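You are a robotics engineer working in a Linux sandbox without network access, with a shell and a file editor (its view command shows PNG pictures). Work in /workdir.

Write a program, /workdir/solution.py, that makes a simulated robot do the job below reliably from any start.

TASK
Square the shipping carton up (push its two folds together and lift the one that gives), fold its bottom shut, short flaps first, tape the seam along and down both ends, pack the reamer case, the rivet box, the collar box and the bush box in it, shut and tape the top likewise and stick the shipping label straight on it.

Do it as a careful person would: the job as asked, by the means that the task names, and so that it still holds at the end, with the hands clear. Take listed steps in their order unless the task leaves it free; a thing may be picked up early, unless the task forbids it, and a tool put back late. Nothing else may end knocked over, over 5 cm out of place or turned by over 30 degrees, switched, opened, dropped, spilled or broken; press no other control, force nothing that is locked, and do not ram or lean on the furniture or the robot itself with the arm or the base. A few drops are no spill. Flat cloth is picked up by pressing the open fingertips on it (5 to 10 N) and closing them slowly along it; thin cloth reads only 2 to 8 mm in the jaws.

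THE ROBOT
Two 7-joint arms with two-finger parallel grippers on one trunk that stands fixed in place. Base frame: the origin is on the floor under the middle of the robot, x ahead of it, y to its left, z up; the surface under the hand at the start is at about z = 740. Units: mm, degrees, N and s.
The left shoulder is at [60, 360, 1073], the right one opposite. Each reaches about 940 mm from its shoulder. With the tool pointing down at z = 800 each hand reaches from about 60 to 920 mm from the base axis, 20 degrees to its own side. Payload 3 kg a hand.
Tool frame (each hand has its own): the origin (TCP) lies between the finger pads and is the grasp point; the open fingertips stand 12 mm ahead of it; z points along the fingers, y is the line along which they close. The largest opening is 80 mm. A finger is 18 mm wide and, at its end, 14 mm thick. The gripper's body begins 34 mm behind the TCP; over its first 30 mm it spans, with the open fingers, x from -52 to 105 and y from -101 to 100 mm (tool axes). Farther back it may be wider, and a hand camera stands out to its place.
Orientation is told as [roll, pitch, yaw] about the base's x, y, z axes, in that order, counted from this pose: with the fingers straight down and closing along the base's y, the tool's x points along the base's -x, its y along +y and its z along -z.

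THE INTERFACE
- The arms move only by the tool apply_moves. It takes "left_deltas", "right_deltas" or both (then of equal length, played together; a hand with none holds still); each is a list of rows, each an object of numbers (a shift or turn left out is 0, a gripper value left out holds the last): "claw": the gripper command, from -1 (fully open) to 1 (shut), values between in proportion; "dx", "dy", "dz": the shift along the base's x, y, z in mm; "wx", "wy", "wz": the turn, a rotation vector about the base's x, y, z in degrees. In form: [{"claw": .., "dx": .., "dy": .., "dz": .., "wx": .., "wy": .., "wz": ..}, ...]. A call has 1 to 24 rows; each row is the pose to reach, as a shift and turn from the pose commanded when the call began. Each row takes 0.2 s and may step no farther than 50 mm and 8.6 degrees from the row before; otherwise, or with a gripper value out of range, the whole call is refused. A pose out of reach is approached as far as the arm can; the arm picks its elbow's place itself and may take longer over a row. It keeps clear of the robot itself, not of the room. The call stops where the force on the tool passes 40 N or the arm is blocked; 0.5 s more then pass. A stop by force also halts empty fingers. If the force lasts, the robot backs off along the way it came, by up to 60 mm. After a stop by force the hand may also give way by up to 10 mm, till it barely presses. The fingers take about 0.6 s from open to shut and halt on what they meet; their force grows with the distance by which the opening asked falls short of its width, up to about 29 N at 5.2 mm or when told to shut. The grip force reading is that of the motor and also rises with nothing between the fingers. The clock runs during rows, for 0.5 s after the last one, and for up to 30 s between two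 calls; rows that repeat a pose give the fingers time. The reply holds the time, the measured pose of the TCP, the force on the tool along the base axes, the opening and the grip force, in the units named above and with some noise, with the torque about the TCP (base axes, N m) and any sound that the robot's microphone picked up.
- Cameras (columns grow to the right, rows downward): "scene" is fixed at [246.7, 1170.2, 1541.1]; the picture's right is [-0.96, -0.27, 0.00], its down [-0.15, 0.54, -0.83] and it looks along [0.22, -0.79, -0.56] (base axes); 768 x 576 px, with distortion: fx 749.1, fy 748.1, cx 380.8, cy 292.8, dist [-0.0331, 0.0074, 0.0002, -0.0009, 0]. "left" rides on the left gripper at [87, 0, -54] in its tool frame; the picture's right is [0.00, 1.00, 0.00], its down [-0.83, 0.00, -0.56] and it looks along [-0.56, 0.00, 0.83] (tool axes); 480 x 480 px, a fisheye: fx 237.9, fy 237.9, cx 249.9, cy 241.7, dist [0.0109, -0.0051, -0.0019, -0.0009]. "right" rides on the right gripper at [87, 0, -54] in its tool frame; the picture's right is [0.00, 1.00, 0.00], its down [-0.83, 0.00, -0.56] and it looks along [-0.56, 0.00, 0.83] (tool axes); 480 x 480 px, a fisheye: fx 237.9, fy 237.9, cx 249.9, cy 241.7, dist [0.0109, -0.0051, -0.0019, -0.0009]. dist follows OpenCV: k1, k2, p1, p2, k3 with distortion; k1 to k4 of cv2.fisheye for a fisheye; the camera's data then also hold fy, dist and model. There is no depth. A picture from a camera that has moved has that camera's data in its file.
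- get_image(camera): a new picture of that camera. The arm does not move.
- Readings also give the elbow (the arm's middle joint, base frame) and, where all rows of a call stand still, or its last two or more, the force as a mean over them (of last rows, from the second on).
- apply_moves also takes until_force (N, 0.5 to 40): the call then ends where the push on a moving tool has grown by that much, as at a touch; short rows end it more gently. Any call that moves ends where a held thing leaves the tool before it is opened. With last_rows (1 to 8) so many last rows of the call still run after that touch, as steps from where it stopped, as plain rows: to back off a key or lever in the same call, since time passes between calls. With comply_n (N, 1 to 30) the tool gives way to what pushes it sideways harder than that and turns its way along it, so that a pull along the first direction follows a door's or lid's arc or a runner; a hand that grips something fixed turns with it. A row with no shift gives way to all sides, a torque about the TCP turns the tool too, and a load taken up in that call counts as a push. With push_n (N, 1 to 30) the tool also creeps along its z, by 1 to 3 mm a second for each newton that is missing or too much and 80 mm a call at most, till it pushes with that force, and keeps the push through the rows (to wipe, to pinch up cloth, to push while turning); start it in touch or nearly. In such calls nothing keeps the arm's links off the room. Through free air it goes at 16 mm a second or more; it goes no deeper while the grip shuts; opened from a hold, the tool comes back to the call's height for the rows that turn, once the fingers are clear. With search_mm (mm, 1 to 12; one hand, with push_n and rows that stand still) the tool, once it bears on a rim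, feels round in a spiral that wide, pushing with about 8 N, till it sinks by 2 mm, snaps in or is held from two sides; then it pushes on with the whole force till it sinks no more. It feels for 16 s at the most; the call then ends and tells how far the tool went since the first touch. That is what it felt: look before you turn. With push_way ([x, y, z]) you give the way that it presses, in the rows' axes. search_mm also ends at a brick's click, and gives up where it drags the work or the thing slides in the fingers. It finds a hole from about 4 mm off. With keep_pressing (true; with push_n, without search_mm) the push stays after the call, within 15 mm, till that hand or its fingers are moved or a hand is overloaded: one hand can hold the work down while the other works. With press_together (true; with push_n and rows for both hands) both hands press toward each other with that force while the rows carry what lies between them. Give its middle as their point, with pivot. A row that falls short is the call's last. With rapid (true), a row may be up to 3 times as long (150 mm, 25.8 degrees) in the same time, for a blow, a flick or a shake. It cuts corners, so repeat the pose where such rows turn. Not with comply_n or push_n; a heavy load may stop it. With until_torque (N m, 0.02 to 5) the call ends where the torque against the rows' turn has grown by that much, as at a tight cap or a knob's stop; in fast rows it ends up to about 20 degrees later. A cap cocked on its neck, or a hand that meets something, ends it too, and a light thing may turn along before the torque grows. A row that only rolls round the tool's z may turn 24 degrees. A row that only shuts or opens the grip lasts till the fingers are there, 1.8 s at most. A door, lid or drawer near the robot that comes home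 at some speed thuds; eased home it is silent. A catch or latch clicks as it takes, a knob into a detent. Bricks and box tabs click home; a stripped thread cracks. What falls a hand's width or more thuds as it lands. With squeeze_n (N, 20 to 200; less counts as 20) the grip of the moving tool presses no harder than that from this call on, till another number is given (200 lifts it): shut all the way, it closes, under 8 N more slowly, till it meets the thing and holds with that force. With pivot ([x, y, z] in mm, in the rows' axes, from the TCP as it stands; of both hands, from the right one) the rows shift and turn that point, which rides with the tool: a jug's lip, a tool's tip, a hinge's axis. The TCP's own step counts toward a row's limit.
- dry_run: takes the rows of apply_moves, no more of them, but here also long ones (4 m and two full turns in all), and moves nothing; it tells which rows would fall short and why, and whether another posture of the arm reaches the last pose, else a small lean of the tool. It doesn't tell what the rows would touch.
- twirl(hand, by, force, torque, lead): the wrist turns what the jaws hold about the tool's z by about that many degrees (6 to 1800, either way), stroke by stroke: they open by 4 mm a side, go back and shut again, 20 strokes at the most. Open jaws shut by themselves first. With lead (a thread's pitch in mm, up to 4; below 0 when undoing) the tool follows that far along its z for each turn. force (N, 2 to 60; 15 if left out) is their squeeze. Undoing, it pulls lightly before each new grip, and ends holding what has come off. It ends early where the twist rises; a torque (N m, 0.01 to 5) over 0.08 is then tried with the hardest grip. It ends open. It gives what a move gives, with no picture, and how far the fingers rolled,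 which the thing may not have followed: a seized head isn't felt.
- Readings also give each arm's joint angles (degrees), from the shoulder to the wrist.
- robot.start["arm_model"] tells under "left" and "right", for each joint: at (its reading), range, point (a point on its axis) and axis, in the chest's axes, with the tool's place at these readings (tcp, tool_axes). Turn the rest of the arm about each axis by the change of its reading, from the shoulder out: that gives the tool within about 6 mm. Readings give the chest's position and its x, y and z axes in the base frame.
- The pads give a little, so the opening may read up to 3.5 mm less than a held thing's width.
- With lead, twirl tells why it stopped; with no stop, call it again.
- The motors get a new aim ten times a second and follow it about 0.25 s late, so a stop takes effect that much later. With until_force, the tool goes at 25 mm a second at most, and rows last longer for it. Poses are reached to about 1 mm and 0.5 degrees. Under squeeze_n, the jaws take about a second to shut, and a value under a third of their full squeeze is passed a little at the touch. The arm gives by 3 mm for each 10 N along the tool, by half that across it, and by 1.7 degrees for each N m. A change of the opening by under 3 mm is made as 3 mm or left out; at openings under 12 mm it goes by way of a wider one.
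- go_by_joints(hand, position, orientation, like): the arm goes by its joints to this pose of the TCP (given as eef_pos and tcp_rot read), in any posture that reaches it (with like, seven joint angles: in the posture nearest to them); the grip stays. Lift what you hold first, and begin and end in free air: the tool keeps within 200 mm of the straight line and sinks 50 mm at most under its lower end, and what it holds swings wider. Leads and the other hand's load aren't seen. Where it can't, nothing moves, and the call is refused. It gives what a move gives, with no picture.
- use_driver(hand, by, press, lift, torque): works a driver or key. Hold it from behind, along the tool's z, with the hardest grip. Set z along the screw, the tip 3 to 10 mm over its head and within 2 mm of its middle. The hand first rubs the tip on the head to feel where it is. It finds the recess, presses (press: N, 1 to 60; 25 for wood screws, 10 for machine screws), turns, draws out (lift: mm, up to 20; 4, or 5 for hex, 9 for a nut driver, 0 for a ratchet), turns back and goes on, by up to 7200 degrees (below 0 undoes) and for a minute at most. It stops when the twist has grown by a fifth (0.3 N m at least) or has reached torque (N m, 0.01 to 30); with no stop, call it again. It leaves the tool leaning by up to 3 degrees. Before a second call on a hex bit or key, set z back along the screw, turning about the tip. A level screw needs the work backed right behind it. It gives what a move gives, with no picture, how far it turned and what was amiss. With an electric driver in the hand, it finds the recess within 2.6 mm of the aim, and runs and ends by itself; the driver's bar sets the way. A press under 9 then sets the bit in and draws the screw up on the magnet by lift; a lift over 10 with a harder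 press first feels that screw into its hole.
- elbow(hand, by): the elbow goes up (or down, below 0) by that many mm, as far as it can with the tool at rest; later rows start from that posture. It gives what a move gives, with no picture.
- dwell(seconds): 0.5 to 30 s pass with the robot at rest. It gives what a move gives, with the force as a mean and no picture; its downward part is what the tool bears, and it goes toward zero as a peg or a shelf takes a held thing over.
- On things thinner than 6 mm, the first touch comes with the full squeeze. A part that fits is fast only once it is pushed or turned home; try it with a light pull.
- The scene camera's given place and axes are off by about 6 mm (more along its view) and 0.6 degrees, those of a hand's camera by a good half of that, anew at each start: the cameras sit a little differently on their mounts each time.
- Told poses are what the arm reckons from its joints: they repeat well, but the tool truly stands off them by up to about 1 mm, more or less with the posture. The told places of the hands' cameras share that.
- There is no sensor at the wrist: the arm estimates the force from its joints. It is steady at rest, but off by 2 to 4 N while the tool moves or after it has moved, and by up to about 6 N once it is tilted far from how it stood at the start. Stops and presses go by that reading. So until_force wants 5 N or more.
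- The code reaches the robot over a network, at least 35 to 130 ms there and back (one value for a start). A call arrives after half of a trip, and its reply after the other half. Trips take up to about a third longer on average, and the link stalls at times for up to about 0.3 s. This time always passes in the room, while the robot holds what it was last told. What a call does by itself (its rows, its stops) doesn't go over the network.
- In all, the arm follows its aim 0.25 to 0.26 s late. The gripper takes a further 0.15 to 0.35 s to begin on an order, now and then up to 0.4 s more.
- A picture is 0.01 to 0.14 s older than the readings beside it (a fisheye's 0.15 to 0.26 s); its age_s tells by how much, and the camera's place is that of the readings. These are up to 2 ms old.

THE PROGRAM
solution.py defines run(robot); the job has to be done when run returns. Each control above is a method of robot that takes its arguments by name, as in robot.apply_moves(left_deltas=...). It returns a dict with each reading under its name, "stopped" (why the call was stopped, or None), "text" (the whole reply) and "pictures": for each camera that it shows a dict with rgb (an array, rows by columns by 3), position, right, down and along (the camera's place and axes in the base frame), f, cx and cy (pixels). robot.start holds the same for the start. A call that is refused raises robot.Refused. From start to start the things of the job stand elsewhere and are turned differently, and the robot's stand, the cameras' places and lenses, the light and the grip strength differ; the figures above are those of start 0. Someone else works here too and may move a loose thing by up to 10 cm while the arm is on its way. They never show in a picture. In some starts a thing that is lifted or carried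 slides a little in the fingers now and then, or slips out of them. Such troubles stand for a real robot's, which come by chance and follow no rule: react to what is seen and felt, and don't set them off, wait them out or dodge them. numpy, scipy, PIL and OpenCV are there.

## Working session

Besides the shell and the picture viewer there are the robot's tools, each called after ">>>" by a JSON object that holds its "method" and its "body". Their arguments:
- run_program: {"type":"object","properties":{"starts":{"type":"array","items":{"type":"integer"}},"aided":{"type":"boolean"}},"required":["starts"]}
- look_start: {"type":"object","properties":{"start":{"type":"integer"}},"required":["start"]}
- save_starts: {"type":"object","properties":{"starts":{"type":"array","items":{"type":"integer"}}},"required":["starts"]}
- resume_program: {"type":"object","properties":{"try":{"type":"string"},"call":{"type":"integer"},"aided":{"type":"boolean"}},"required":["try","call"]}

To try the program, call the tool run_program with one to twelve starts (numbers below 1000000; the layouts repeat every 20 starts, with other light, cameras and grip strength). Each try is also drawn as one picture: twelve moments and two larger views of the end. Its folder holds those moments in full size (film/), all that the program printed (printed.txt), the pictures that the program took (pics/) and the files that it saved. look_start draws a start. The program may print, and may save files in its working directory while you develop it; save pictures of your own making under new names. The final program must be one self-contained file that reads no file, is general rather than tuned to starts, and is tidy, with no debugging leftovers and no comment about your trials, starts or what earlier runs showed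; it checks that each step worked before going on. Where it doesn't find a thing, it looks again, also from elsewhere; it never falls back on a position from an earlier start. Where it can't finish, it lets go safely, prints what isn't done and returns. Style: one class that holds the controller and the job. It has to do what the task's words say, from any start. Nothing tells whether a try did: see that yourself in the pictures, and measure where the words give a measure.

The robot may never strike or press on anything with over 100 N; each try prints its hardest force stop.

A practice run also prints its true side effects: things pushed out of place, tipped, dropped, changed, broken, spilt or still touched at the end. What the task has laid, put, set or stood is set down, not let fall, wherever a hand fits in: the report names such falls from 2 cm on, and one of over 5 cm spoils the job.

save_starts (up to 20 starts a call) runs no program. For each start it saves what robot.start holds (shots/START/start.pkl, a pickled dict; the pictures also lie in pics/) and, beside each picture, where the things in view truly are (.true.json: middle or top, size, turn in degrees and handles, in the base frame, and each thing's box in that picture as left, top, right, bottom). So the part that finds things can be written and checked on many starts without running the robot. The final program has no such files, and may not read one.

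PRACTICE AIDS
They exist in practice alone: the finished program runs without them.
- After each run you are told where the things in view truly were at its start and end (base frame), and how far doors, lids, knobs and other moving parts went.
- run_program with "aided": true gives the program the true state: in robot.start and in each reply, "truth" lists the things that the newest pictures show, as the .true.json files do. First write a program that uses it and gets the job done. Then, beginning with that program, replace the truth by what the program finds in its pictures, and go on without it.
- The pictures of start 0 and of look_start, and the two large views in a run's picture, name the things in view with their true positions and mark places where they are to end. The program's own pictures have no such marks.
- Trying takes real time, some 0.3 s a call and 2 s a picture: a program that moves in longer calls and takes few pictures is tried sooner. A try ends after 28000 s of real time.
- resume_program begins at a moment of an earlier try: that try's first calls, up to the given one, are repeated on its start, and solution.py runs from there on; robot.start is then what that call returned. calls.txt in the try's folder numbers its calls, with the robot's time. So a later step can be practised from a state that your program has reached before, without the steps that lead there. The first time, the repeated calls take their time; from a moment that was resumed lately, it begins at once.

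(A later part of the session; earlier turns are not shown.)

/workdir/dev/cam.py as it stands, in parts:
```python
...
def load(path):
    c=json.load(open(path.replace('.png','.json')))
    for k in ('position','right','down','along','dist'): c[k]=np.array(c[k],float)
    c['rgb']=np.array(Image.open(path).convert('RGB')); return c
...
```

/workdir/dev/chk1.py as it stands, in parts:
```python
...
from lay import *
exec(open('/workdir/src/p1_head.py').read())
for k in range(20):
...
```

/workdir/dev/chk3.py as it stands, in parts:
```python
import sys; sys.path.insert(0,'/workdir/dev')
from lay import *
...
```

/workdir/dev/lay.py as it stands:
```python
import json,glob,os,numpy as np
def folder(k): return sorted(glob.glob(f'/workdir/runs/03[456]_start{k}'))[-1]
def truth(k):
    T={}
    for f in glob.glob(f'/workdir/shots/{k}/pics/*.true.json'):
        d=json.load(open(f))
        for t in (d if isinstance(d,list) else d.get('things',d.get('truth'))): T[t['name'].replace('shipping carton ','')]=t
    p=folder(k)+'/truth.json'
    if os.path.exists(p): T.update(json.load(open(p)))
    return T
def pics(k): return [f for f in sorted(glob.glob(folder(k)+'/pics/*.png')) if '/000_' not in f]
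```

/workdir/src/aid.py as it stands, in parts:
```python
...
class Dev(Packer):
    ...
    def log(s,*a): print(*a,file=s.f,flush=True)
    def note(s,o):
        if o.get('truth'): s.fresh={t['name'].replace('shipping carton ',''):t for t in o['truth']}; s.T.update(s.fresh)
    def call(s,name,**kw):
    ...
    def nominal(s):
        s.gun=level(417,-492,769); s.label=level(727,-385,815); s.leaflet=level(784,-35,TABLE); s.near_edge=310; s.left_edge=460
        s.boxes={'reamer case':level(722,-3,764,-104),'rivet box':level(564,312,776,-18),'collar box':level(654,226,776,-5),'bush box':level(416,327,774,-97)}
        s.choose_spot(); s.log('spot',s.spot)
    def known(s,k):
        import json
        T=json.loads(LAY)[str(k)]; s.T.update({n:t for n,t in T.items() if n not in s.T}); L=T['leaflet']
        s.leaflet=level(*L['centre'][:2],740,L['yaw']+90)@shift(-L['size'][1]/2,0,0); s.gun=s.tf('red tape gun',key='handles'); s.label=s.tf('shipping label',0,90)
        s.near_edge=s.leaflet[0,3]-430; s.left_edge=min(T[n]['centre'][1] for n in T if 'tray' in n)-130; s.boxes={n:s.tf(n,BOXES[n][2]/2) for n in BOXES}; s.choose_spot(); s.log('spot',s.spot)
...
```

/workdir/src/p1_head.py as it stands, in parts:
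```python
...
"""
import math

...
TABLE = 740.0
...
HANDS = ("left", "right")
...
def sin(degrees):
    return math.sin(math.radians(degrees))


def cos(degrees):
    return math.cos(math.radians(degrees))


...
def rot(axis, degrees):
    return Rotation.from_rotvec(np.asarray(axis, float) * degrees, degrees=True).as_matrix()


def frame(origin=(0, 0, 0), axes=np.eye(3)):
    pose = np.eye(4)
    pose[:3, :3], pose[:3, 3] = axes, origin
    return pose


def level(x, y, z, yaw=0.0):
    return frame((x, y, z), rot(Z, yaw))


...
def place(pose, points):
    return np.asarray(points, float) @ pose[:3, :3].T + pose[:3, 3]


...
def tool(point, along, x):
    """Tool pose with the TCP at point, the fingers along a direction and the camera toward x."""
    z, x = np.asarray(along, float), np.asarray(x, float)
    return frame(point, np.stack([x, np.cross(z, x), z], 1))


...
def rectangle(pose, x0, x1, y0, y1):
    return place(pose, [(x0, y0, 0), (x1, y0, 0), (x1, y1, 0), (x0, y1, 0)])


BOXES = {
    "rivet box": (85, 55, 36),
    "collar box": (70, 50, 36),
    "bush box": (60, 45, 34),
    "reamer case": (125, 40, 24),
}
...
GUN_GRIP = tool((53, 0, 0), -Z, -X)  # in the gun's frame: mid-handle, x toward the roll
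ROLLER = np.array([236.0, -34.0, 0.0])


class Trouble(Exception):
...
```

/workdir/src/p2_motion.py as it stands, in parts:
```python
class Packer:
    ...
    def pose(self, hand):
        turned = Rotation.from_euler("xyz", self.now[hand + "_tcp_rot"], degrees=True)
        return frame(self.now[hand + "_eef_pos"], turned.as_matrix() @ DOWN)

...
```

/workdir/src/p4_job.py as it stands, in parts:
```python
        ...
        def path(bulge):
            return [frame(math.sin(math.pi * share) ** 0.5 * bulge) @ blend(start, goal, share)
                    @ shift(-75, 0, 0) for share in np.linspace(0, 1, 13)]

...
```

View /tmp/a.png

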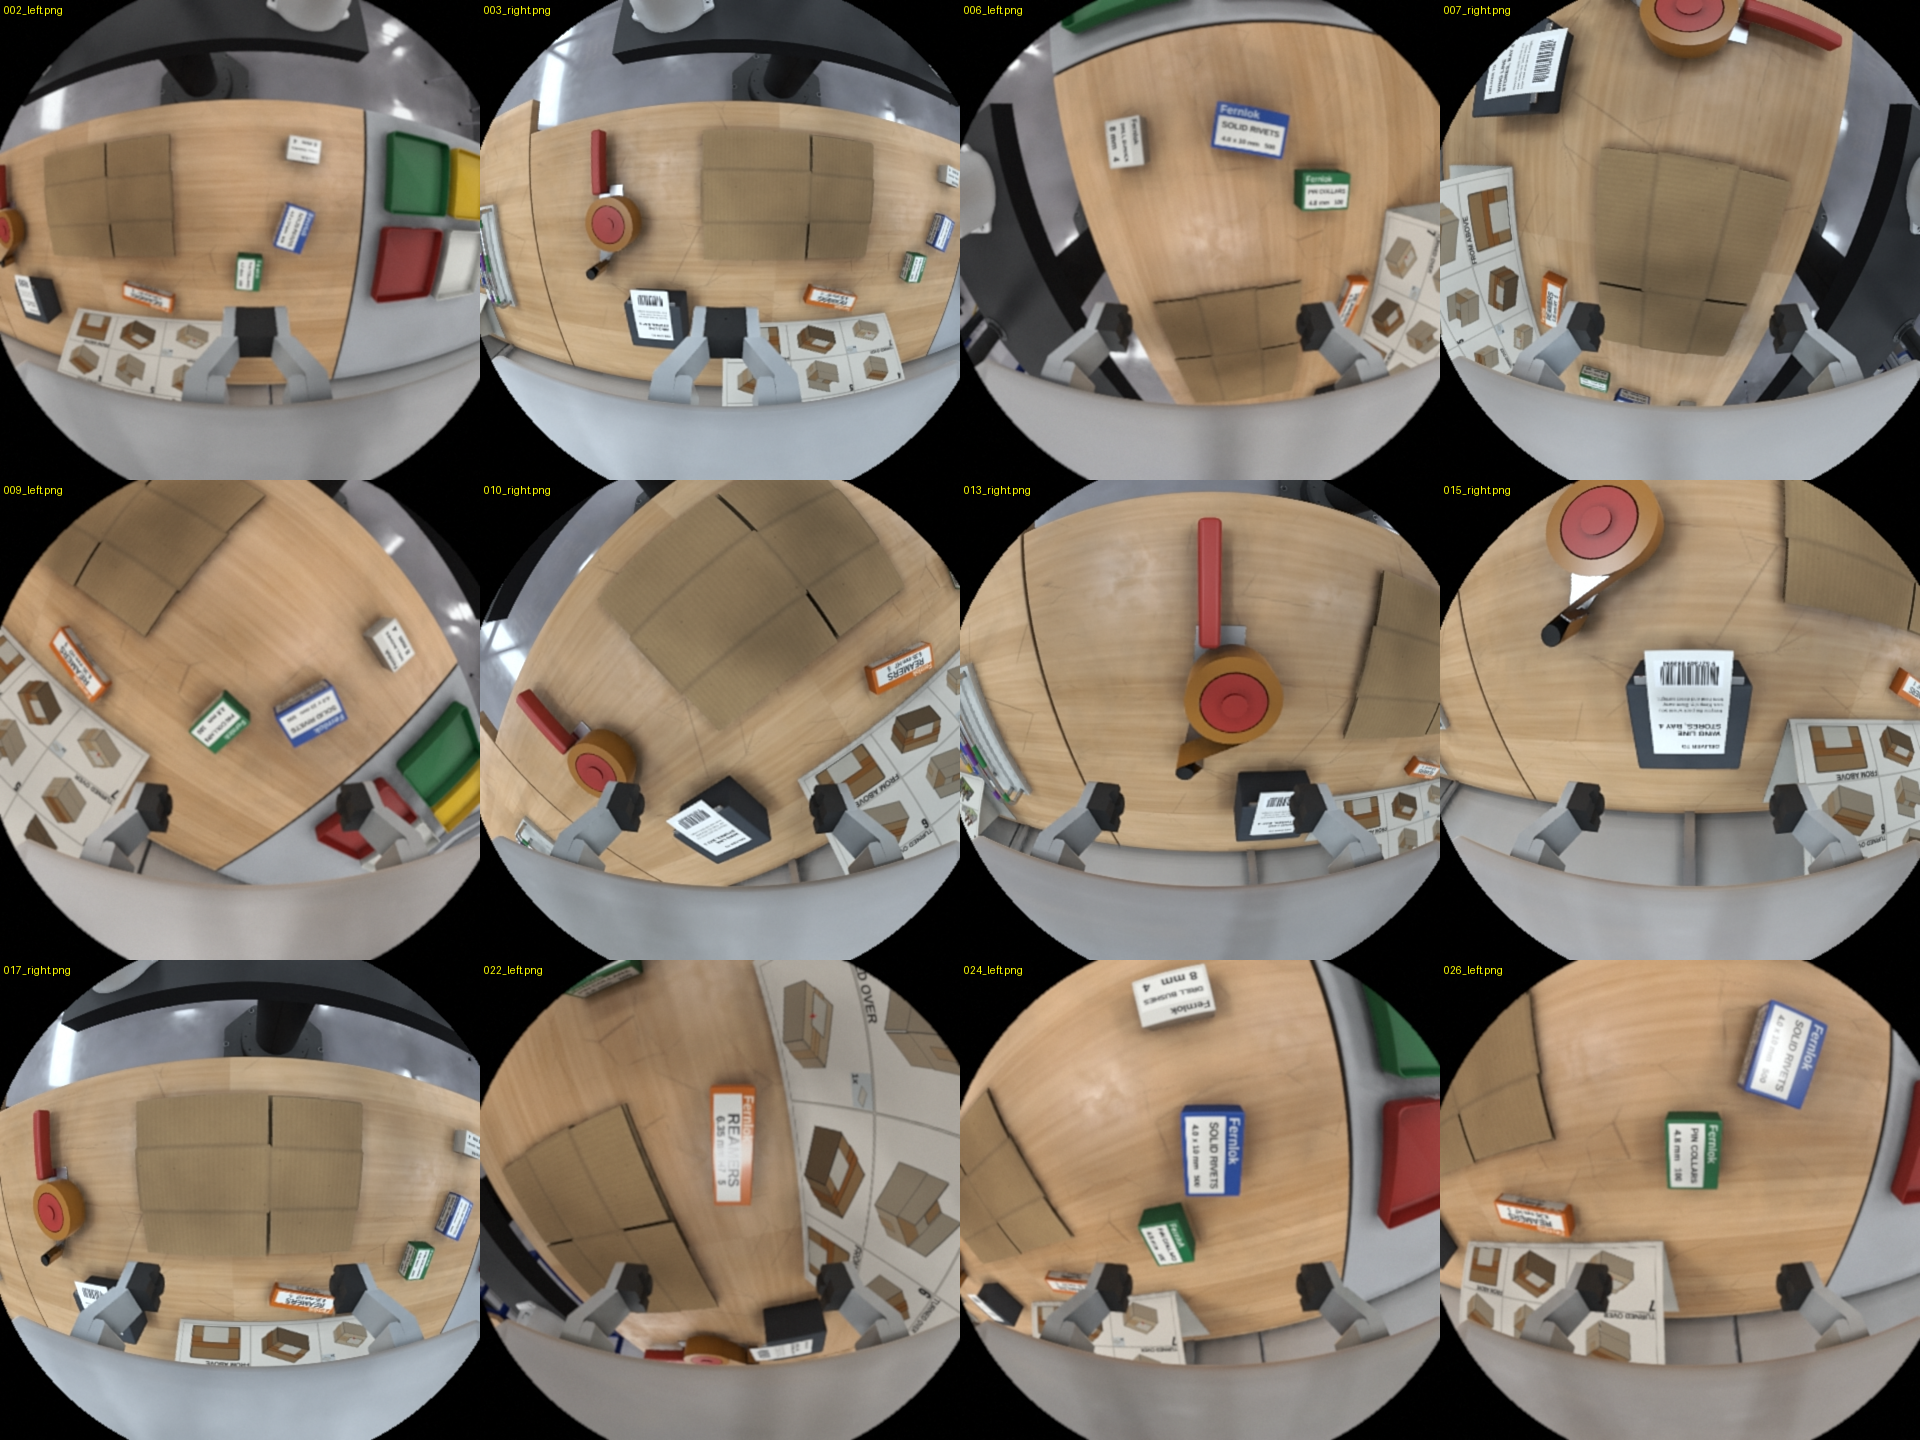

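```bash
cd /workdir; ls runs/039_start16/pics/*t.png | tr '\n' ' ' | sed 's#runs/039_start16/pics/##g'; echo; for r in 041 042 043 044; do ls runs/${r}_start16/pics/*t.png | tr '\n' ' ' | sed "s#runs/${r}_start16/pics/##g"; echo; done; grep -h PIC runs/039_start16/log.txt | cut -c1-200
```

```text
000_left.png 000_right.png 005_left.png 016_left.png 100_right.png 143_left.png 
178_left.png 189_left.png 193_left.png 204_left.png 207_left.png 219_left.png 222_left.png 233_left.png 253_right.png 288_left.png 289_right.png 
179_left.png 190_left.png 193_left.png 204_left.png 207_left.png 218_left.png 221_left.png 231_left.png 254_right.png 267_left.png 268_right.png 
179_left.png 190_left.png 194_left.png 205_left.png 208_left.png 219_left.png 222_left.png 233_left.png 253_right.png 
296_left.png 299_left.png 304_right.png 306_left.png 308_right.png 310_left.png 311_right.png 313_left.png 315_left.png 317_left.png 318_right.png 
#1 PIC scene Bb=0.0 Bt=0.0 Bw=178.0 carton [502.0, -30.0, 742.0] yaw -90.0 tilt 0 ftf=0.0
#4 PIC left Bt=0.0 Bw=178.0 carton [502.0, -30.0, 742.0] yaw -90.0 tilt 0 fbf=0.0 ftf=0.0 lbf=0.0 ltf=0.0 lw=2.0
#13 PIC left Bb=0.0 Bt=0.0 Bw=178.0 ltf=0.0 lw=2.0
#19 PIC scene Bb=0.0 Bt=0.5 Bw=178.0 fbf=0.0 ftf=0.1 lbf=0.0 ltf=0.0 lw=2.0
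#24 PIC scene Bb=0.0 Bt=0.4 Bw=178.0 fbf=0.0 ftf=0.1 lbf=0.0 ltf=0.0 lw=2.0
#29 PIC scene Bb=0.0 Bt=0.4 Bw=178.0 fbf=0.0 ftf=0.1 lbf=0.0 ltf=0.0 lw=2.0
#43 PIC scene Bt=0.4 Bw=88.2 fbf=0.0 ftf=0.0 lbf=0.0 ltf=0.0 lw=91.8 rbf=-0.0 rtf=0.1 rw=91.8
#52 PIC scene Bb=0.0 carton [484.0, -1.0, 866.0] yaw -90.0 tilt 90 fbf=0.0 lbf=0.0 ltf=0.0 lw=90.7 rbf=-0.0 rtf=0.1 rw=90.7
#58 PIC scene Bb=-0.2 Bt=0.6 Bw=90.5 carton [561.0, 77.0, 866.0] yaw -180.0 tilt 90 fbf=0.0 lbf=0.0 lw=89.5 rbf=-0.0 rtf=0.1 rw=89.5
#59 PIC scene Bb=-0.2 Bt=0.6 Bw=90.5 carton [561.0, 77.0, 866.0] yaw -180.0 tilt 90 fbf=0.0 lbf=0.0 lw=89.5 rbf=-0.0 rtf=0.1 rw=89.5
#63 PIC scene Bb=-49.4 Bt=0.8 Bw=90.5 carton [561.0, 77.0, 866.0] yaw -180.0 tilt 90 fbf=-50.3 ftf=-0.0 lbf=0.0 lw=89.5 rbf=-0.0 rw=89.5
#78 PIC scene Bb=50.4 Bt=0.2 Bw=91.4 carton [563.0, 79.0, 866.0] yaw -180.0 tilt 90 fbf=51.2 ftf=1.6 lbf=88.0 rbf=88.0 rw=88.6
#80 PIC right Bb=50.4 carton [563.0, 79.0, 866.0] yaw -180.0 tilt 90 fbf=51.2 ftf=1.6 lbf=88.0 rbf=88.0 rw=88.6
#89 PIC scene Bb=50.4 Bt=0.2 Bw=91.4 carton [563.0, 79.0, 866.0] yaw -180.0 tilt 90 fbf=51.2 lbf=88.0 lw=88.6 rbf=88.0 rw=88.6
#115 PIC scene Bb=90.2 Bw=91.3 carton [563.0, 79.0, 866.0] yaw -179.0 tilt 90 fbf=90.3 ftf=1.7 lbf=90.0 lw=88.7 rbf=90.0 rw=88.7
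#117 PIC left Bb=90.2 Bt=0.6 Bw=91.3 carton [563.0, 79.0, 866.0] yaw -179.0 tilt 90 fbf=90.3 lbf=90.0 rbf=90.0 rtf=0.1 rw=88.7
#120 PIC scene Bb=90.2 Bt=0.6 Bw=91.3 carton [563.0, 79.0, 866.0] yaw -179.0 tilt 90 fbf=90.3 ftf=1.7 lbf=90.0 rbf=90.0 rw=88.7
#135 PIC scene Bb=90.1 Bt=0.6 Bw=91.3 carton [560.0, 78.0, 792.0] yaw -1.0 tilt 90 fbf=90.2 ftf=1.2 ltf=0.1 lw=88.7 rtf=0.1 rw=88.7
```

```bash
cd /workdir/src; cat > p1_see.py <<'EOF'


# -------------------------------------------------------------------- pictures

def fisheye(lens, local):
    """Pixels of points given in a camera's frame."""
    off_axis = np.hypot(local[..., 0], local[..., 1]) + 1e-9
    angle = np.arctan2(off_axis, local[..., 2])
    bent = angle * np.polyval([*lens["dist"][::-1], 1], np.minimum(angle, 1.2) ** 2) / off_axis
    return local[..., :2] * bent[..., None] * (lens["f"], lens["fy"]) + (lens["cx"], lens["cy"])


def pixels(view, points):
    return fisheye(view.lens, (np.asarray(points, float) - view.pose[:3, 3]) @ view.pose[:3, :3])


def read(image, where):
    """Values of an image at pixels of any shape; zero outside it."""
    flat = np.asarray(where, np.float32).reshape(-1, 2)
    padded = np.resize(flat, (-(-len(flat) // 512), 512, 2))
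    values = cv2.remap(image, padded, None, cv2.INTER_LINEAR).reshape(-1, *image.shape[2:])
    return values[:len(flat)].reshape(*np.shape(where)[:-1], *image.shape[2:])


def ground(x0, x1, y0, y1, step, z=TABLE):
    """Grid of points on a level plane; rows go along x, columns along y."""
    x, y = np.meshgrid(np.arange(x0, x1, step), np.arange(y0, y1, step), indexing="ij")
    return np.stack([x, y, np.full(x.shape, z)], -1).astype(float)


def ramp(values, low, high):
    return np.clip((values - low) / (high - low), 0, 1)


def unhidden(lens, shape, opening):
    """One where a hand's camera sees the room, zero on the hand itself and outside the lens."""
    rows, columns = np.indices(shape)
    across = columns - shape[1] / 2
    mask = (np.hypot(columns - lens["cx"], rows - lens["cy"]) < 250) & (rows < 394 - across ** 2 / 950)
    mask = mask.astype(np.float32)
    for side in (-1, 1):
        finger = [(x, side * (opening / 2 + y), z) for x in (-14, 14)
                  for y, z in ((-3, 15), (19, 15), (-3, -36), (48 - opening / 8, -36), (30, -8))]
        outline = fisheye(lens, place(np.linalg.inv(CAMERA), finger))
        cv2.fillConvexPoly(mask, cv2.convexHull(np.round(outline).astype(np.int32)), 0)
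    return mask


def make_view(picture, mount, opening):
    """A hand camera's picture with its pose and its log colours: red/green, green/blue, brightness."""
    told = frame(picture["position"], np.stack([picture[axis] for axis in ("right", "down", "along")], 1))
    lens = {key: picture[key] for key in ("f", "fy", "cx", "cy", "dist")}
    red, green, blue = np.log(picture["rgb"].astype(np.float32) + 4).transpose(2, 0, 1)
    return SimpleNamespace(told=told, pose=told @ mount, lens=lens, seen=unhidden(lens, red.shape, opening),
                           colours=np.dstack([red - green, green - blue, (red + green + blue) / 3]))
EOF
sed -i 's/^import math$/import math\nfrom types import SimpleNamespace/' p1_head.py
python3 - <<'EOF'
s=open('/workdir/src/p1_head.py').read()
s=s.replace('ROLLER = np.array([236.0, -34.0, 0.0])\n','ROLLER = np.array([236.0, -34.0, 0.0])\nCAMERA = tool((87, 0, -54), (-sin(34), 0, cos(34)), Y)  # in the frame of its tool\n')
open('/workdir/src/p1_head.py','w').write(s)
EOF
tail -12 p1_head.py; head -5 p2_motion.py
cat > ../dev/off.py <<'EOF'
import sys,glob,json,pickle,time,os,numpy as np
sys.path.insert(0,'/workdir/dev')
import lay
from PIL import Image
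np.set_printoptions(precision=2,suppress=True,linewidth=200)
src=''.join(open(f).read() for f in sorted(glob.glob('/workdir/src/p[1-4]*.py')))
exec(compile(src,'sol','exec'))
def picture(path):
    c=json.load(open(path.replace('.png','.json'))); c['rgb']=np.array(Image.open(path).convert('RGB')); return c
def survey_views(k,mount=None):
    out=[]
    for i,f in enumerate(lay.pics(k)):
        h='left' if 'left' in f else 'right'; p=picture(f)
        v=make_view(p,np.eye(4) if mount is None else mount[h],0 if i<2 else 80); v.hand=h; v.rgb=p['rgb']; out.append(v)
    return out
def mont(ims,cols,path='/tmp/a.png'):
    ims=[np.dstack([i]*3) if i.ndim==2 else i for i in ims]
    h=max(i.shape[0] for i in ims); w=max(i.shape[1] for i in ims)
    W=np.zeros((h*((len(ims)+cols-1)//cols),w*cols,3),np.uint8)
    for n,i in enumerate(ims): W[n//cols*h:n//cols*h+i.shape[0],n%cols*w:n%cols*w+i.shape[1]]=np.clip(i,0,255)
    Image.fromarray(W).save(path)
EOF
cd ../dev; cat > c1.py <<'EOF'
from off import *
ims=[]
for k in (16,3):
    V=survey_views(k)
    for i in (0,1,2,5): ims.append(V[i].rgb*(0.45+0.55*V[i].seen[...,None]))
mont(ims,4)
EOF
python3 c1.py
```

```text
ON_BOTTOM = TABLE + 53  # and while it stands on its closed bottom
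HAND_CORNERS = [(x, y, z) for x, half, z in ((-20, 101, -34), (20, 101, -34), (105, 15, -48), (-52, 15, -46))
                for y in (-half, half)]
GUN_GRIP = tool((53, 0, 0), -Z, -X)  # in the gun's frame: mid-handle, x toward the roll
ROLLER = np.array([236.0, -34.0, 0.0])
CAMERA = tool((87, 0, -54), (-sin(34), 0, cos(34)), Y)  # in the frame of its tool


class Trouble(Exception):
    """A step did not work."""


class Packer:
    def __init__(self, robot):
        self.robot = robot
        self.now = robot.start
        self.aim = {hand: self.pose(hand) for hand in HANDS}
```

View /tmp/a.png

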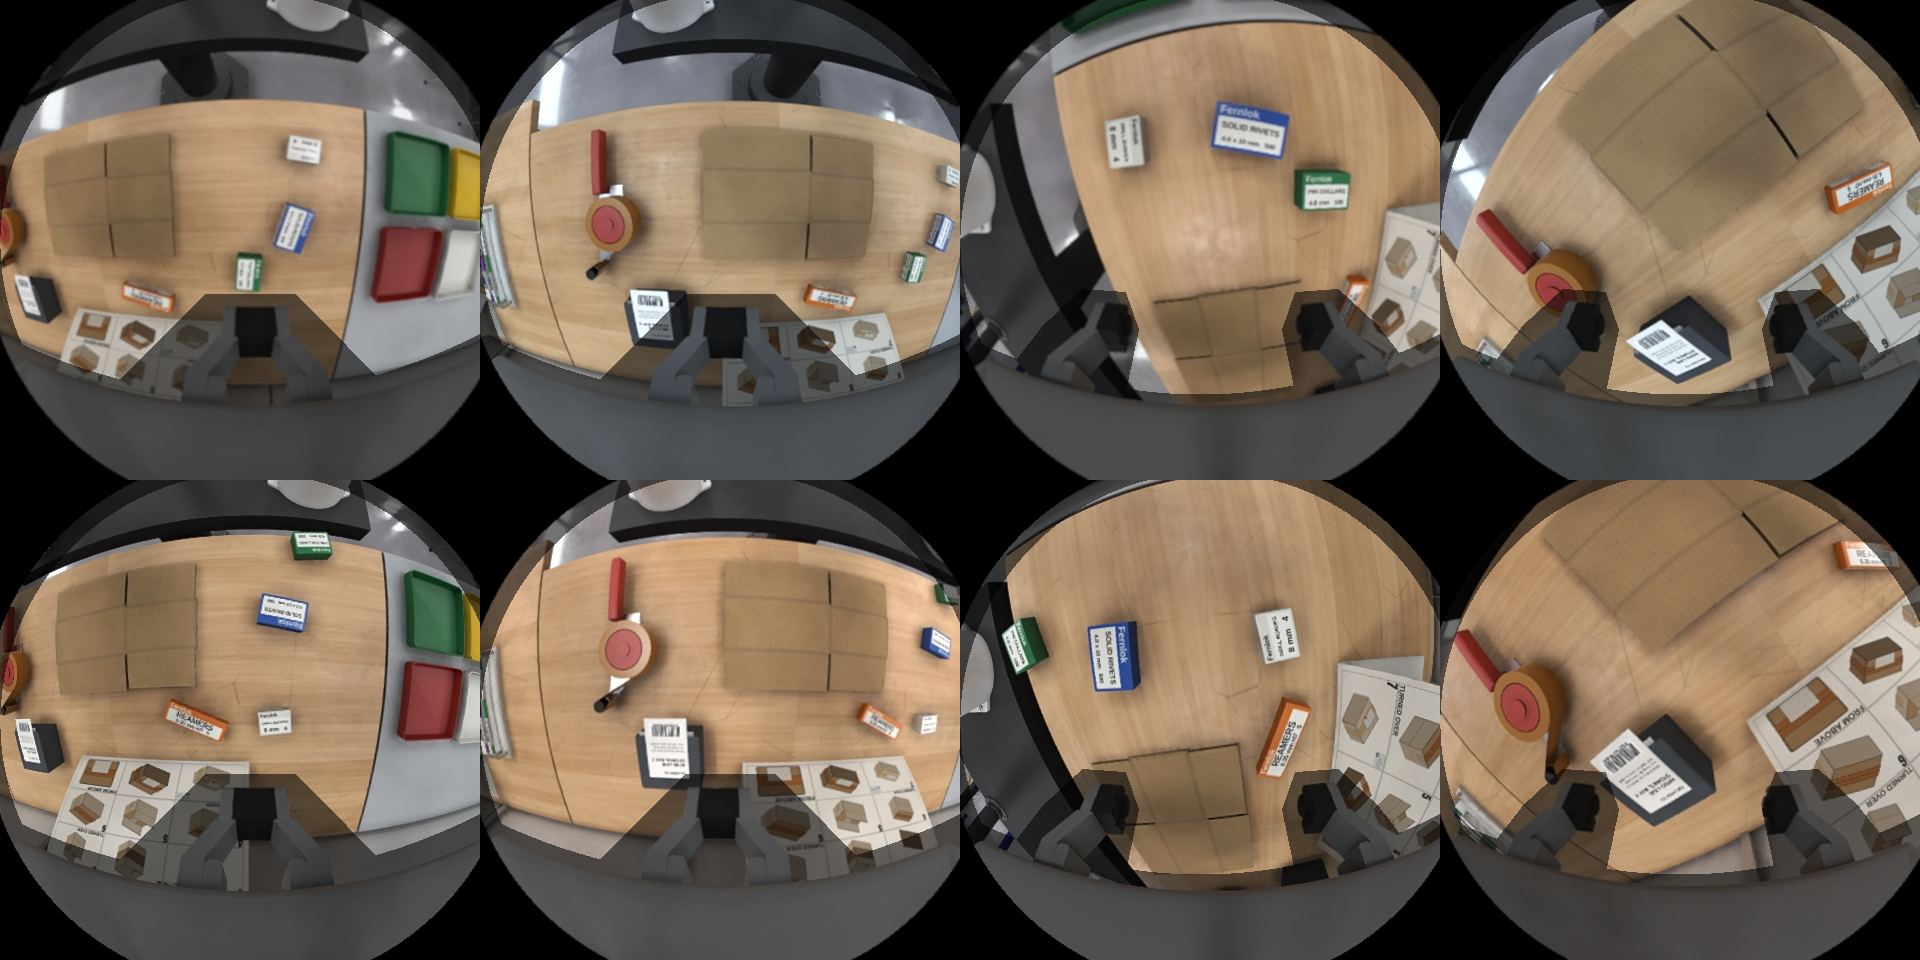

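```bash
cd /workdir/src; python3 - <<'EOF'
s=open('p1_see.py').read()
s=s.replace("((-3, 15), (19, 15), (-3, -36), (48 - opening / 8, -36), (30, -8))","((-2, 14), (15, 14), (-2, -36), (36 - opening / 6, -36), (22, -6))").replace("for x in (-14, 14)","for x in (-13, 13)").replace("< 250)","< 256)")
open('p1_see.py','w').write(s)
s=open('p1_head.py').read()
i=s.index('\n\nclass Trouble')
open('p1_head.py','w').write(s[:i])
m=open('p2_motion.py').read()
open('p2_motion.py','w').write(s[i:]+m)
EOF
head -12 p2_motion.py
cd ../dev; cat > c2.py <<'EOF'
from off import *
def features(view):
    grid=ground(200,950,-650,650,1.25,TABLE+10)
    where=pixels(view,grid)
    grey=read(view.colours[...,2],where)
    grey=np.clip(128+220*(cv2.GaussianBlur(grey,(0,0),0.8)-cv2.GaussianBlur(grey,(0,0),12)),0,255).astype(np.uint8)
    near=np.linalg.norm(grid-view.pose[:3,3],axis=2)<750
    mask=cv2.erode(((read(view.seen,where)>0.99)&near).astype(np.uint8),np.ones((9,9)))
    keys,looks=cv2.SIFT_create(2500,contrastThreshold=0.01).detectAndCompute(grey,mask)
    spots=np.array([k.pt for k in keys])
    rays=(grid[0,0]+1.25*np.c_[spots[:,::-1],np.zeros(len(spots))]-view.pose[:3,3])@view.pose[:3,:3]
    return rays/np.linalg.norm(rays,axis=1,keepdims=True),looks,grey
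def meet(pa,a,pb,b):
    a,b=a@pa[:3,:3].T,b@pb[:3,:3].T; n=np.cross(a,b); s=np.linalg.norm(n,axis=1,keepdims=True); n/=s
    base=pb[:3,3]-pa[:3,3]
    ta=(np.cross(base,b)*n).sum(1)/s[:,0]; tb=(np.cross(base,a)*n).sum(1)/s[:,0]
    return n@base/np.hypot(ta,tb)*240, pa[:3,3]+ta[:,None]*a
def calibrate(V,verbose=False,plane=True):
    F=[features(v) for v in V]; pairs=[]
    for i in range(len(V)):
        for j in range(i):
            m=[(a.queryIdx,a.trainIdx) for a,b in cv2.BFMatcher().knnMatch(F[i][1],F[j][1],2) if a.distance<0.85*b.distance]
            a,b=F[i][0][[x for x,_ in m]],F[j][0][[y for _,y in m]]
            miss,p=meet(V[i].told,a,V[j].told,b); ok=(np.abs(miss)<8)&(p[:,2]>715)&(p[:,2]<840)
            pairs.append((V[i],a[ok],V[j],b[ok]))
    def mounts(x): return {h:frame(3*q[:3],rot(q[3:],0.35)) for h,q in zip(HANDS,x.reshape(2,6))}
    def misses(x):
        M=mounts(x); r=[meet(u.told@M[u.hand],a,v.told@M[v.hand],b) for u,a,v,b in pairs]
        return np.concatenate([q[0] for q in r]),np.concatenate([q[1] for q in r])
    x=np.zeros(12)
    for sc in (2,0.7,0.4):
        x=least_squares(lambda x:np.r_[misses(x)[0],0.4*x],x,loss='cauchy',f_scale=sc).x
    m,p=misses(x); good=np.abs(m)<0.8
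    if plane:
        on=good&(np.abs(p[:,2]-TABLE)<5)
        def res(x):
            m,p=misses(x); return np.r_[m,0.25*(p[on,2]-TABLE),0.4*x]
        x=least_squares(res,x,loss='cauchy',f_scale=0.4).x
    m,p=misses(x); good=np.abs(m)<0.8
    if verbose: print('n',len(m),good.sum(),'med',np.median(np.abs(m)).round(2),'table',(good&(np.abs(p[:,2]-TABLE)<5)).sum(),np.median(p[good&(np.abs(p[:,2]-TABLE)<5),2]).round(1),(x.reshape(2,6)*[3,3,3,.35,.35,.35]).ravel())
    return mounts(x),p[good],F
if __name__=='__main__':
    out={}
    for k in range(20):
        t=time.time(); V=survey_views(k); print(k,end=' '); 
        if k<5: calibrate(V[:6],True,False)
        out[k],p,F=calibrate(V[:6],True)
        if k<5 and len(V)>6: calibrate(V,True)
    print(time.time()-t); print(np.histogram(p[:,2],np.arange(730,820,3)))
    pickle.dump(out,open('mounts.pkl','wb'))
EOF
python3 c2.py
```

```text
class Trouble(Exception):
    """A step did not work."""


class Packer:
    def __init__(self, robot):
        self.robot = robot
        self.now = robot.start
        self.aim = {hand: self.pose(hand) for hand in HANDS}
        self.sounds = ""
0 n 949 807 med 0.22 table 281 741.2 [ 0.22  3.54 -4.1   0.23 -0.13  0.15 -0.39  5.3  -2.52 -0.    0.12 -0.16]
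n 949 803 med 0.23 table 286 740.2 [ 0.34  2.93 -3.27  0.18 -0.13  0.12 -0.29  4.62 -2.12 -0.04  0.11 -0.14]
n 3471 2704 med 0.33 table 992 740.1 [-0.19  2.35 -4.21  0.09 -0.13  0.2   0.14  4.74 -2.29 -0.03  0.05 -0.13]
1 n 1036 847 med 0.27 table 210 741.6 [-1.75 -0.52  1.68  0.18  0.34 -0.55 -0.42  2.24 -1.32  0.28 -0.39  0.13]
n 1036 844 med 0.27 table 245 740.8 [-1.94 -1.77  3.4   0.09  0.37 -0.55 -1.16  0.95  0.67  0.17 -0.3   0.15]
n 3655 2868 med 0.32 table 1009 740.0 [-1.76 -1.99  4.06  0.09  0.34 -0.45 -1.09  0.2   1.28  0.11 -0.32  0.14]
2 n 1078 909 med 0.26 table 213 742.4 [ 0.49  5.6  -2.97  0.14  0.28  0.44  1.58  1.4  -4.11  0.27  0.13 -0.11]
n 1078 900 med 0.27 table 254 740.8 [ 0.59  4.59 -0.75  0.09  0.28  0.42  1.44 -0.18 -1.68  0.17  0.12 -0.05]
n 3751 3027 med 0.31 table 976 740.3 [ 0.19  3.92 -0.17  0.03  0.36  0.37  1.33 -0.16 -1.41  0.16  0.14 -0.18]
3 n 1526 1312 med 0.22 table 370 741.9 [-1.13  3.58 -0.79 -0.06 -0.1   0.17  3.55  2.29 -4.86  0.02  0.49 -0.23]
n 1526 1314 med 0.22 table 408 740.4 [-1.11  2.69  0.9  -0.09 -0.09  0.14  3.49  1.07 -3.36 -0.06  0.49 -0.2 ]
n 4605 3735 med 0.28 table 1338 740.2 [-1.07  2.5   1.09 -0.11 -0.1   0.14  4.12  0.98 -3.12 -0.03  0.42 -0.25]
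4 n 1153 963 med 0.24 table 58 743.0 [  0.58   0.92  -9.36   0.5   -0.39  -0.02  -1.01   6.09 -10.1   -0.36  -0.24   0.13]
n 1153 964 med 0.25 table 111 742.8 [ 0.59 -0.35 -7.58  0.43 -0.39 -0.05 -1.07  5.29 -8.13 -0.37 -0.25  0.14]
5 n 1183 992 med 0.28 table 374 740.8 [ 2.64  1.63 -1.    0.48  0.33 -0.25  1.29  2.21 -0.87  0.15 -0.03 -0.59]
6 n 1330 1130 med 0.24 table 181 742.9 [ -1.74   0.25 -10.31  -0.05   0.33   0.46   0.63   3.38  -0.81  -0.04  -0.02   0.2 ]
7 n 1369 1172 med 0.28 table 395 740.3 [-0.39 -1.33 -3.5  -0.07  0.25  0.36 -2.96 -1.51  0.14  0.21 -0.1  -0.07]
8 n 924 755 med 0.3 table 125 740.1 [ 0.99 -2.11 -1.85  0.05 -0.09 -0.04 -2.89  2.6   2.66 -0.45  0.08 -0.28]
9 n 904 772 med 0.23 table 152 741.6 [ 0.92  2.91  0.65 -0.29  0.2  -0.26  2.83  2.91 -4.58 -0.37 -0.21 -0.1 ]
10 n 1028 806 med 0.3 table 180 741.0 [  2.23   0.47  -9.54   0.09  -0.39  -0.03   0.03   6.47 -12.18   0.08   0.01   0.14]
11 n 991 795 med 0.27 table 296 741.4 [-0.1   2.62 -3.18  0.21  0.03  0.15 -2.41  2.27  5.33 -0.21  0.11 -0.19]
12 n 1187 995 med 0.24 table 306 741.9 [ 0.59  3.34 -4.09 -0.1   0.05 -0.06  0.94  2.95  0.68 -0.22 -0.29 -0.03]
13 n 1160 961 med 0.28 table 146 740.7 [ 3.97  3.24 -3.76 -0.07 -0.04 -0.06  0.13  1.75 -3.28 -0.06 -0.26  0.18]
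14 n 1478 1282 med 0.21 table 192 743.6 [ 0.59  3.   -3.72  0.22  0.73 -0.29  1.56  2.98 -3.49  0.02  0.16  0.01]
15 n 1248 1006 med 0.28 table 250 740.5 [-1.91  0.66 -0.55 -0.26  0.3  -0.03 -1.78 -0.6  -1.59  0.01  0.21  0.04]
16 n 1352 1157 med 0.23 table 313 741.8 [-1.04  3.21 -3.55 -0.08 -0.06  0.02  2.25  3.74 -3.58  0.38 -0.11 -0.16]
17 n 765 609 med 0.26 table 55 740.4 [-1.29 -0.52 -3.94 -0.61  0.1  -0.08  0.26  0.29  1.69 -0.08  0.18 -0.24]
18 n 1098 922 med 0.28 table 239 740.5 [-3.72  0.1   7.17  0.03  0.08 -0.07  2.22  8.43 -2.13 -0.03  0.15  0.08]
19 n 1223 1059 med 0.21 table 317 741.0 [-2.35  3.25  3.27 -0.19  0.25 -0.33  1.12 -1.83 -4.29 -0.37  0.27  0.  ]
1.6398491859436035
(array([  8,  14,  67, 137, 107,  52,  38,  74,  43,  21,  38,  89,  10,  13,  37,  86,  33,  10,   9,   6,   8,   5,   1,  10,   6,   3,   6,   3,  24]), array([730, 733, 736, 739, 742, 745, 748, 751, 754, 757, 760, 763, 766, 769, 772, 775, 778, 781, 784, 787, 790, 793, 796, 799, 802, 805, 808, 811, 814, 817]))
```

```bash
cd /workdir/dev; cat > c3.py <<'EOF'
from off import *
def inrect(P,F,x0,x1,y0,y1):
    q=place(np.linalg.inv(F),P); return (q[...,0]>x0)&(q[...,0]<x1)&(q[...,1]>y0)&(q[...,1]<y1)
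for k in (0,1,2,5,8,10,13,17):
    T=lay.truth(k); V=survey_views(k); c=T['shipping carton']; F=level(*c['centre'],c['yaw']); lf=T['leaflet']['centre'][0]-97
    G=ground(lf-400,lf-60,-500,400,4)
    cart=inrect(G,F,-90,240,-110,110); free=~inrect(G,F,-135,285,-156,156)
    print(k)
    for h in HANDS:
      s=''
      for v in V:
        if v.hand!=h: continue
        px=pixels(v,G); C=read(v.colours,px); ok=(read(v.seen,px)>.99)&(C[...,0]>.05)&(C[...,0]<.4)&(C[...,1]>.1)&(C[...,1]<.5)
        w=np.median(C[ok&free],0); s+=f" {w[0]:.2f},{w[1]:.2f},{w[2]:.1f}"
        if (ok&cart).sum()>300: d=np.median(C[ok&cart],0)-w; s+=f"({d[0]:+.2f},{d[1]:+.2f},{d[2]:+.2f})"
      print('  ',h[0],s.replace('0.','.'))
EOF
python3 c3.py
```

```text
0
   l  .22,.25,5.0(-.01,+.03,-.30) .23,.26,4.8(-.03,+.02,-.11) .22,.25,4.9(-.02,+.02,-.16) .22,.25,4.9(-.01,+.03,-.22) .21,.22,4.8(+.00,+.06,-.17) .22,.27,4.9(-.02,+.01,-.16) .22,.23,4.8(-.01,+.05,-.13) .22,.24,4.9(-.01,+.04,-.15)
   r  .18,.23,5.0(-.01,+.03,-.32) .18,.24,5.0(-.01,+.03,-.23) .18,.24,5.0(-.01,+.03,-.32) .18,.24,5.0(-.01,+.03,-.22) .17,.21,5.1(+.00,+.06,-.34)
1
   l  .22,.26,5.1(-.00,+.05,-.31) .22,.26,4.9(-.00,+.05,-.29) .22,.26,5.0(-.00,+.05,-.29) .22,.26,5.1(-.01,+.04,-.29) .23,.28,5.0(-.01,+.02,-.24) .22,.26,5.1 .23,.28,4.9(-.02,+.02,-.16)
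   r  .21,.24,5.0(+.01,+.08,-.36) .21,.25,4.9(+.01,+.07,-.35) .21,.26,4.8(+.01,+.06,-.32) .22,.27,4.9(+.01,+.05,-.33) .20,.24,5.0 .22,.28,4.9(-.00,+.03,-.28)
2
   l  .27,.29,5.2(-.02,+.05,-.22) .26,.28,5.2(+.00,+.06,-.43) .27,.30,5.1(+.00,+.04,-.48) .26,.28,5.1(+.01,+.06,-.42) .28,.31,5.2(-.01,+.04,-.29) .27,.29,5.2(-.00,+.05,-.34) .26,.28,5.2(-.00,+.06,-.32)
   r  .25,.25,5.1(+.01,+.08,-.25) .25,.26,5.0(+.01,+.07,-.39) .26,.27,5.0(+.00,+.06,-.34) .27,.30,5.0(-.01,+.03,-.30) .25,.25,5.0(+.01,+.08,-.27) .26,.26,5.1(-.00,+.07,-.20)
5
   l  .24,.27,5.1(-.01,+.03,-.26) .24,.26,5.0(-.00,+.03,-.29) .24,.27,5.0(-.00,+.03,-.37) .24,.27,5.0(-.00,+.03,-.21) .25,.27,5.0(-.00,+.03,-.31) .24,.27,5.0(-.00,+.03,-.30) .25,.28,5.0(-.00,+.02,-.35)
   r  .23,.26,5.1(+.00,+.05,-.25) .22,.25,5.0(+.02,+.07,-.28) .25,.29,4.9(-.00,+.02,-.25) .24,.29,5.0(+.00,+.02,-.35) .22,.23,4.9(+.02,+.08,-.25) .23,.26,4.9(+.01,+.05,-.26)
8
   l  .17,.22,5.1(-.00,+.07,-.38) .17,.22,5.1(+.00,+.06,-.42) .17,.22,5.1(-.00,+.06,-.42) .17,.23,5.1(-.01,+.06,-.22) .18,.23,5.0(-.02,+.06,-.17) .18,.23,5.0 .18,.23,5.1(-.02,+.06,-.17)
   r  .15,.19,5.0(+.01,+.07,-.40) .16,.21,5.0(-.01,+.05,-.45) .16,.20,5.0(-.00,+.06,-.42) .16,.21,4.9(-.01,+.05,-.14) .15,.19,5.0(+.00,+.07,-.36) .16,.20,5.0(-.00,+.06,-.23)
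10
   l  .25,.30,5.1(-.00,+.06,-.30) .24,.30,5.1(+.00,+.06,-.38) .24,.29,5.1(+.01,+.06,-.38) .25,.30,5.1(-.01,+.06,-.20) .25,.32,5.1(-.02,+.04,-.22) .24,.29,5.1(+.00,+.07,-.27) .25,.32,5.1(-.02,+.04,-.21)
   r  .21,.27,4.9(+.01,+.07,-.34) .21,.28,4.9(+.00,+.06,-.37) .22,.28,5.0(-.00,+.06,-.33) .22,.30,4.9(-.01,+.04,-.19) .21,.27,4.9(+.01,+.07,-.30) .22,.29,4.8(-.01,+.05,-.19)
13
   l  .23,.29,4.9(-.01,+.04,-.37) .23,.29,4.7(-.00,+.05,-.39) .22,.28,4.8(+.00,+.06,-.40) .22,.27,4.8(+.01,+.07,-.30) .23,.29,4.7 .23,.30,4.8(-.01,+.04,-.16) .24,.31,4.8(-.01,+.03,-.27)
   r  .15,.22,4.9(+.00,+.06,-.36) .15,.23,4.9(-.00,+.06,-.35) .16,.24,4.8(-.01,+.04,-.26) .15,.23,4.8(-.00,+.05,-.21) .14,.22,4.9(+.01,+.06,-.25) .16,.24,4.7(-.01,+.05,-.17)
17
   l  .22,.26,4.9(+.00,+.05,-.28) .22,.25,5.1(+.01,+.06,-.35) .22,.26,4.9(+.01,+.06,-.38) .22,.24,4.9(+.01,+.07,-.38) .23,.28,4.9(-.01,+.04,-.27) .23,.27,5.0(-.00,+.04,-.25) .22,.25,4.9
   r  .20,.23,4.9(+.01,+.07,-.34) .21,.23,4.8(+.01,+.07,-.30) .22,.25,4.8(-.01,+.05,-.23) .22,.25,4.7(-.00,+.05,-.21) .21,.24,4.8(-.00,+.06,-.13) .20,.23,4.9(+.02,+.07,-.32)
```

```bash
cd /workdir/dev; python3 -c "import matplotlib; print(matplotlib.__version__)"; cat > c4.py <<'EOF'
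from off import *
M=pickle.load(open('mounts.pkl','rb'))
def woodref(v):
    C=read(v.colours,pixels(v,ground(380,620,-450,450,5))).reshape(-1,3)
    C=C[(C[:,0]>.05)&(C[:,0]<.4)&(C[:,1]>.1)&(C[:,1]<.5)]
    w=C[:,0]-.6*C[:,1]; return np.median(C[w>np.percentile(w,40)],0)
S={}
for k in range(20):
    T=lay.truth(k); V=survey_views(k,M[k]); R={h:woodref(V[i]) for i,h in enumerate(HANDS)}
    if len(V)<13: continue
    def add(n,v,P):
        m=np.zeros((480,480),np.uint8); cv2.fillConvexPoly(m,cv2.convexHull(np.round(pixels(v,P)).astype(np.int32)),1); m=cv2.erode(m,np.ones((5,5)))&(v.seen>0)
        S.setdefault(n,[]).append(v.colours[m>0]-R[v.hand])
    for v,n in zip(V[9:],('reamer case','rivet box','collar box','bush box')):
        b=T[n]; l,w,h=BOXES[n]; F=level(*b['centre'],b['yaw']); add(n,v,place(F,[(x*l/2,y*w/2,z*h/2) for x in(-1,1) for y in(-1,1) for z in(-1,1)]))
    g=T['red tape gun']; G=level(*g['handles'][0],g['yaw'])
    add('handle',V[6],place(G,[(x,y,z) for x in(-55,60) for y in(-9,9) for z in(5,)]))
    add('roll',V[6],place(G,[(131+50*cos(a),25+50*sin(a),z) for a in range(0,360,20) for z in(-20,22)]))
    f=T['label feeder']; add('feeder',V[7],place(level(*f['centre'],f['yaw']),[(x,y,z) for x in(-58,58) for y in(-57,57) for z in(-35,35)]))
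    c=T['shipping carton']; add('card',V[8],rectangle(level(*c['centre'][:2],748,c['yaw']),-95,245,-115,115))
    add('table',V[1],ground(380,620,-650,-580,10).reshape(-1,3)); add('table',V[0],ground(380,620,130,400,10).reshape(-1,3))
ims=[]
for n,c in S.items():
    c=np.concatenate(c)
    H=np.histogram2d(c[:,1],c[:,0],300,[[-1.5,1.5],[-1.5,1.5]])[0][::-1]; im=np.dstack([np.log1p(H)*45]*3)
    for t in range(0,300,50): im[t,:,2]+=120; im[:,t,2]+=120
    H=np.histogram2d(c[:,2],c[:,0],[150,300],[[-2,1],[-1.5,1.5]])[0][::-1]; im2=np.dstack([np.log1p(H)*45]*3)
    for t in range(0,300,50): im2[t%150,:,1]+=90; im2[:,t,1]+=90
    im=np.clip(np.vstack([im,im2]),0,255).astype(np.uint8); cv2.putText(im,n,(5,20),0,.6,(255,255,0)); ims.append(im)
mont(ims,5)
EOF
python3 c4.py
```

```text
Traceback (most recent call last):
  File "<string>", line 1, in <module>
    import matplotlib; print(matplotlib.__version__)
    ^^^^^^^^^^^^^^^^^
ModuleNotFoundError: No module named 'matplotlib'
```

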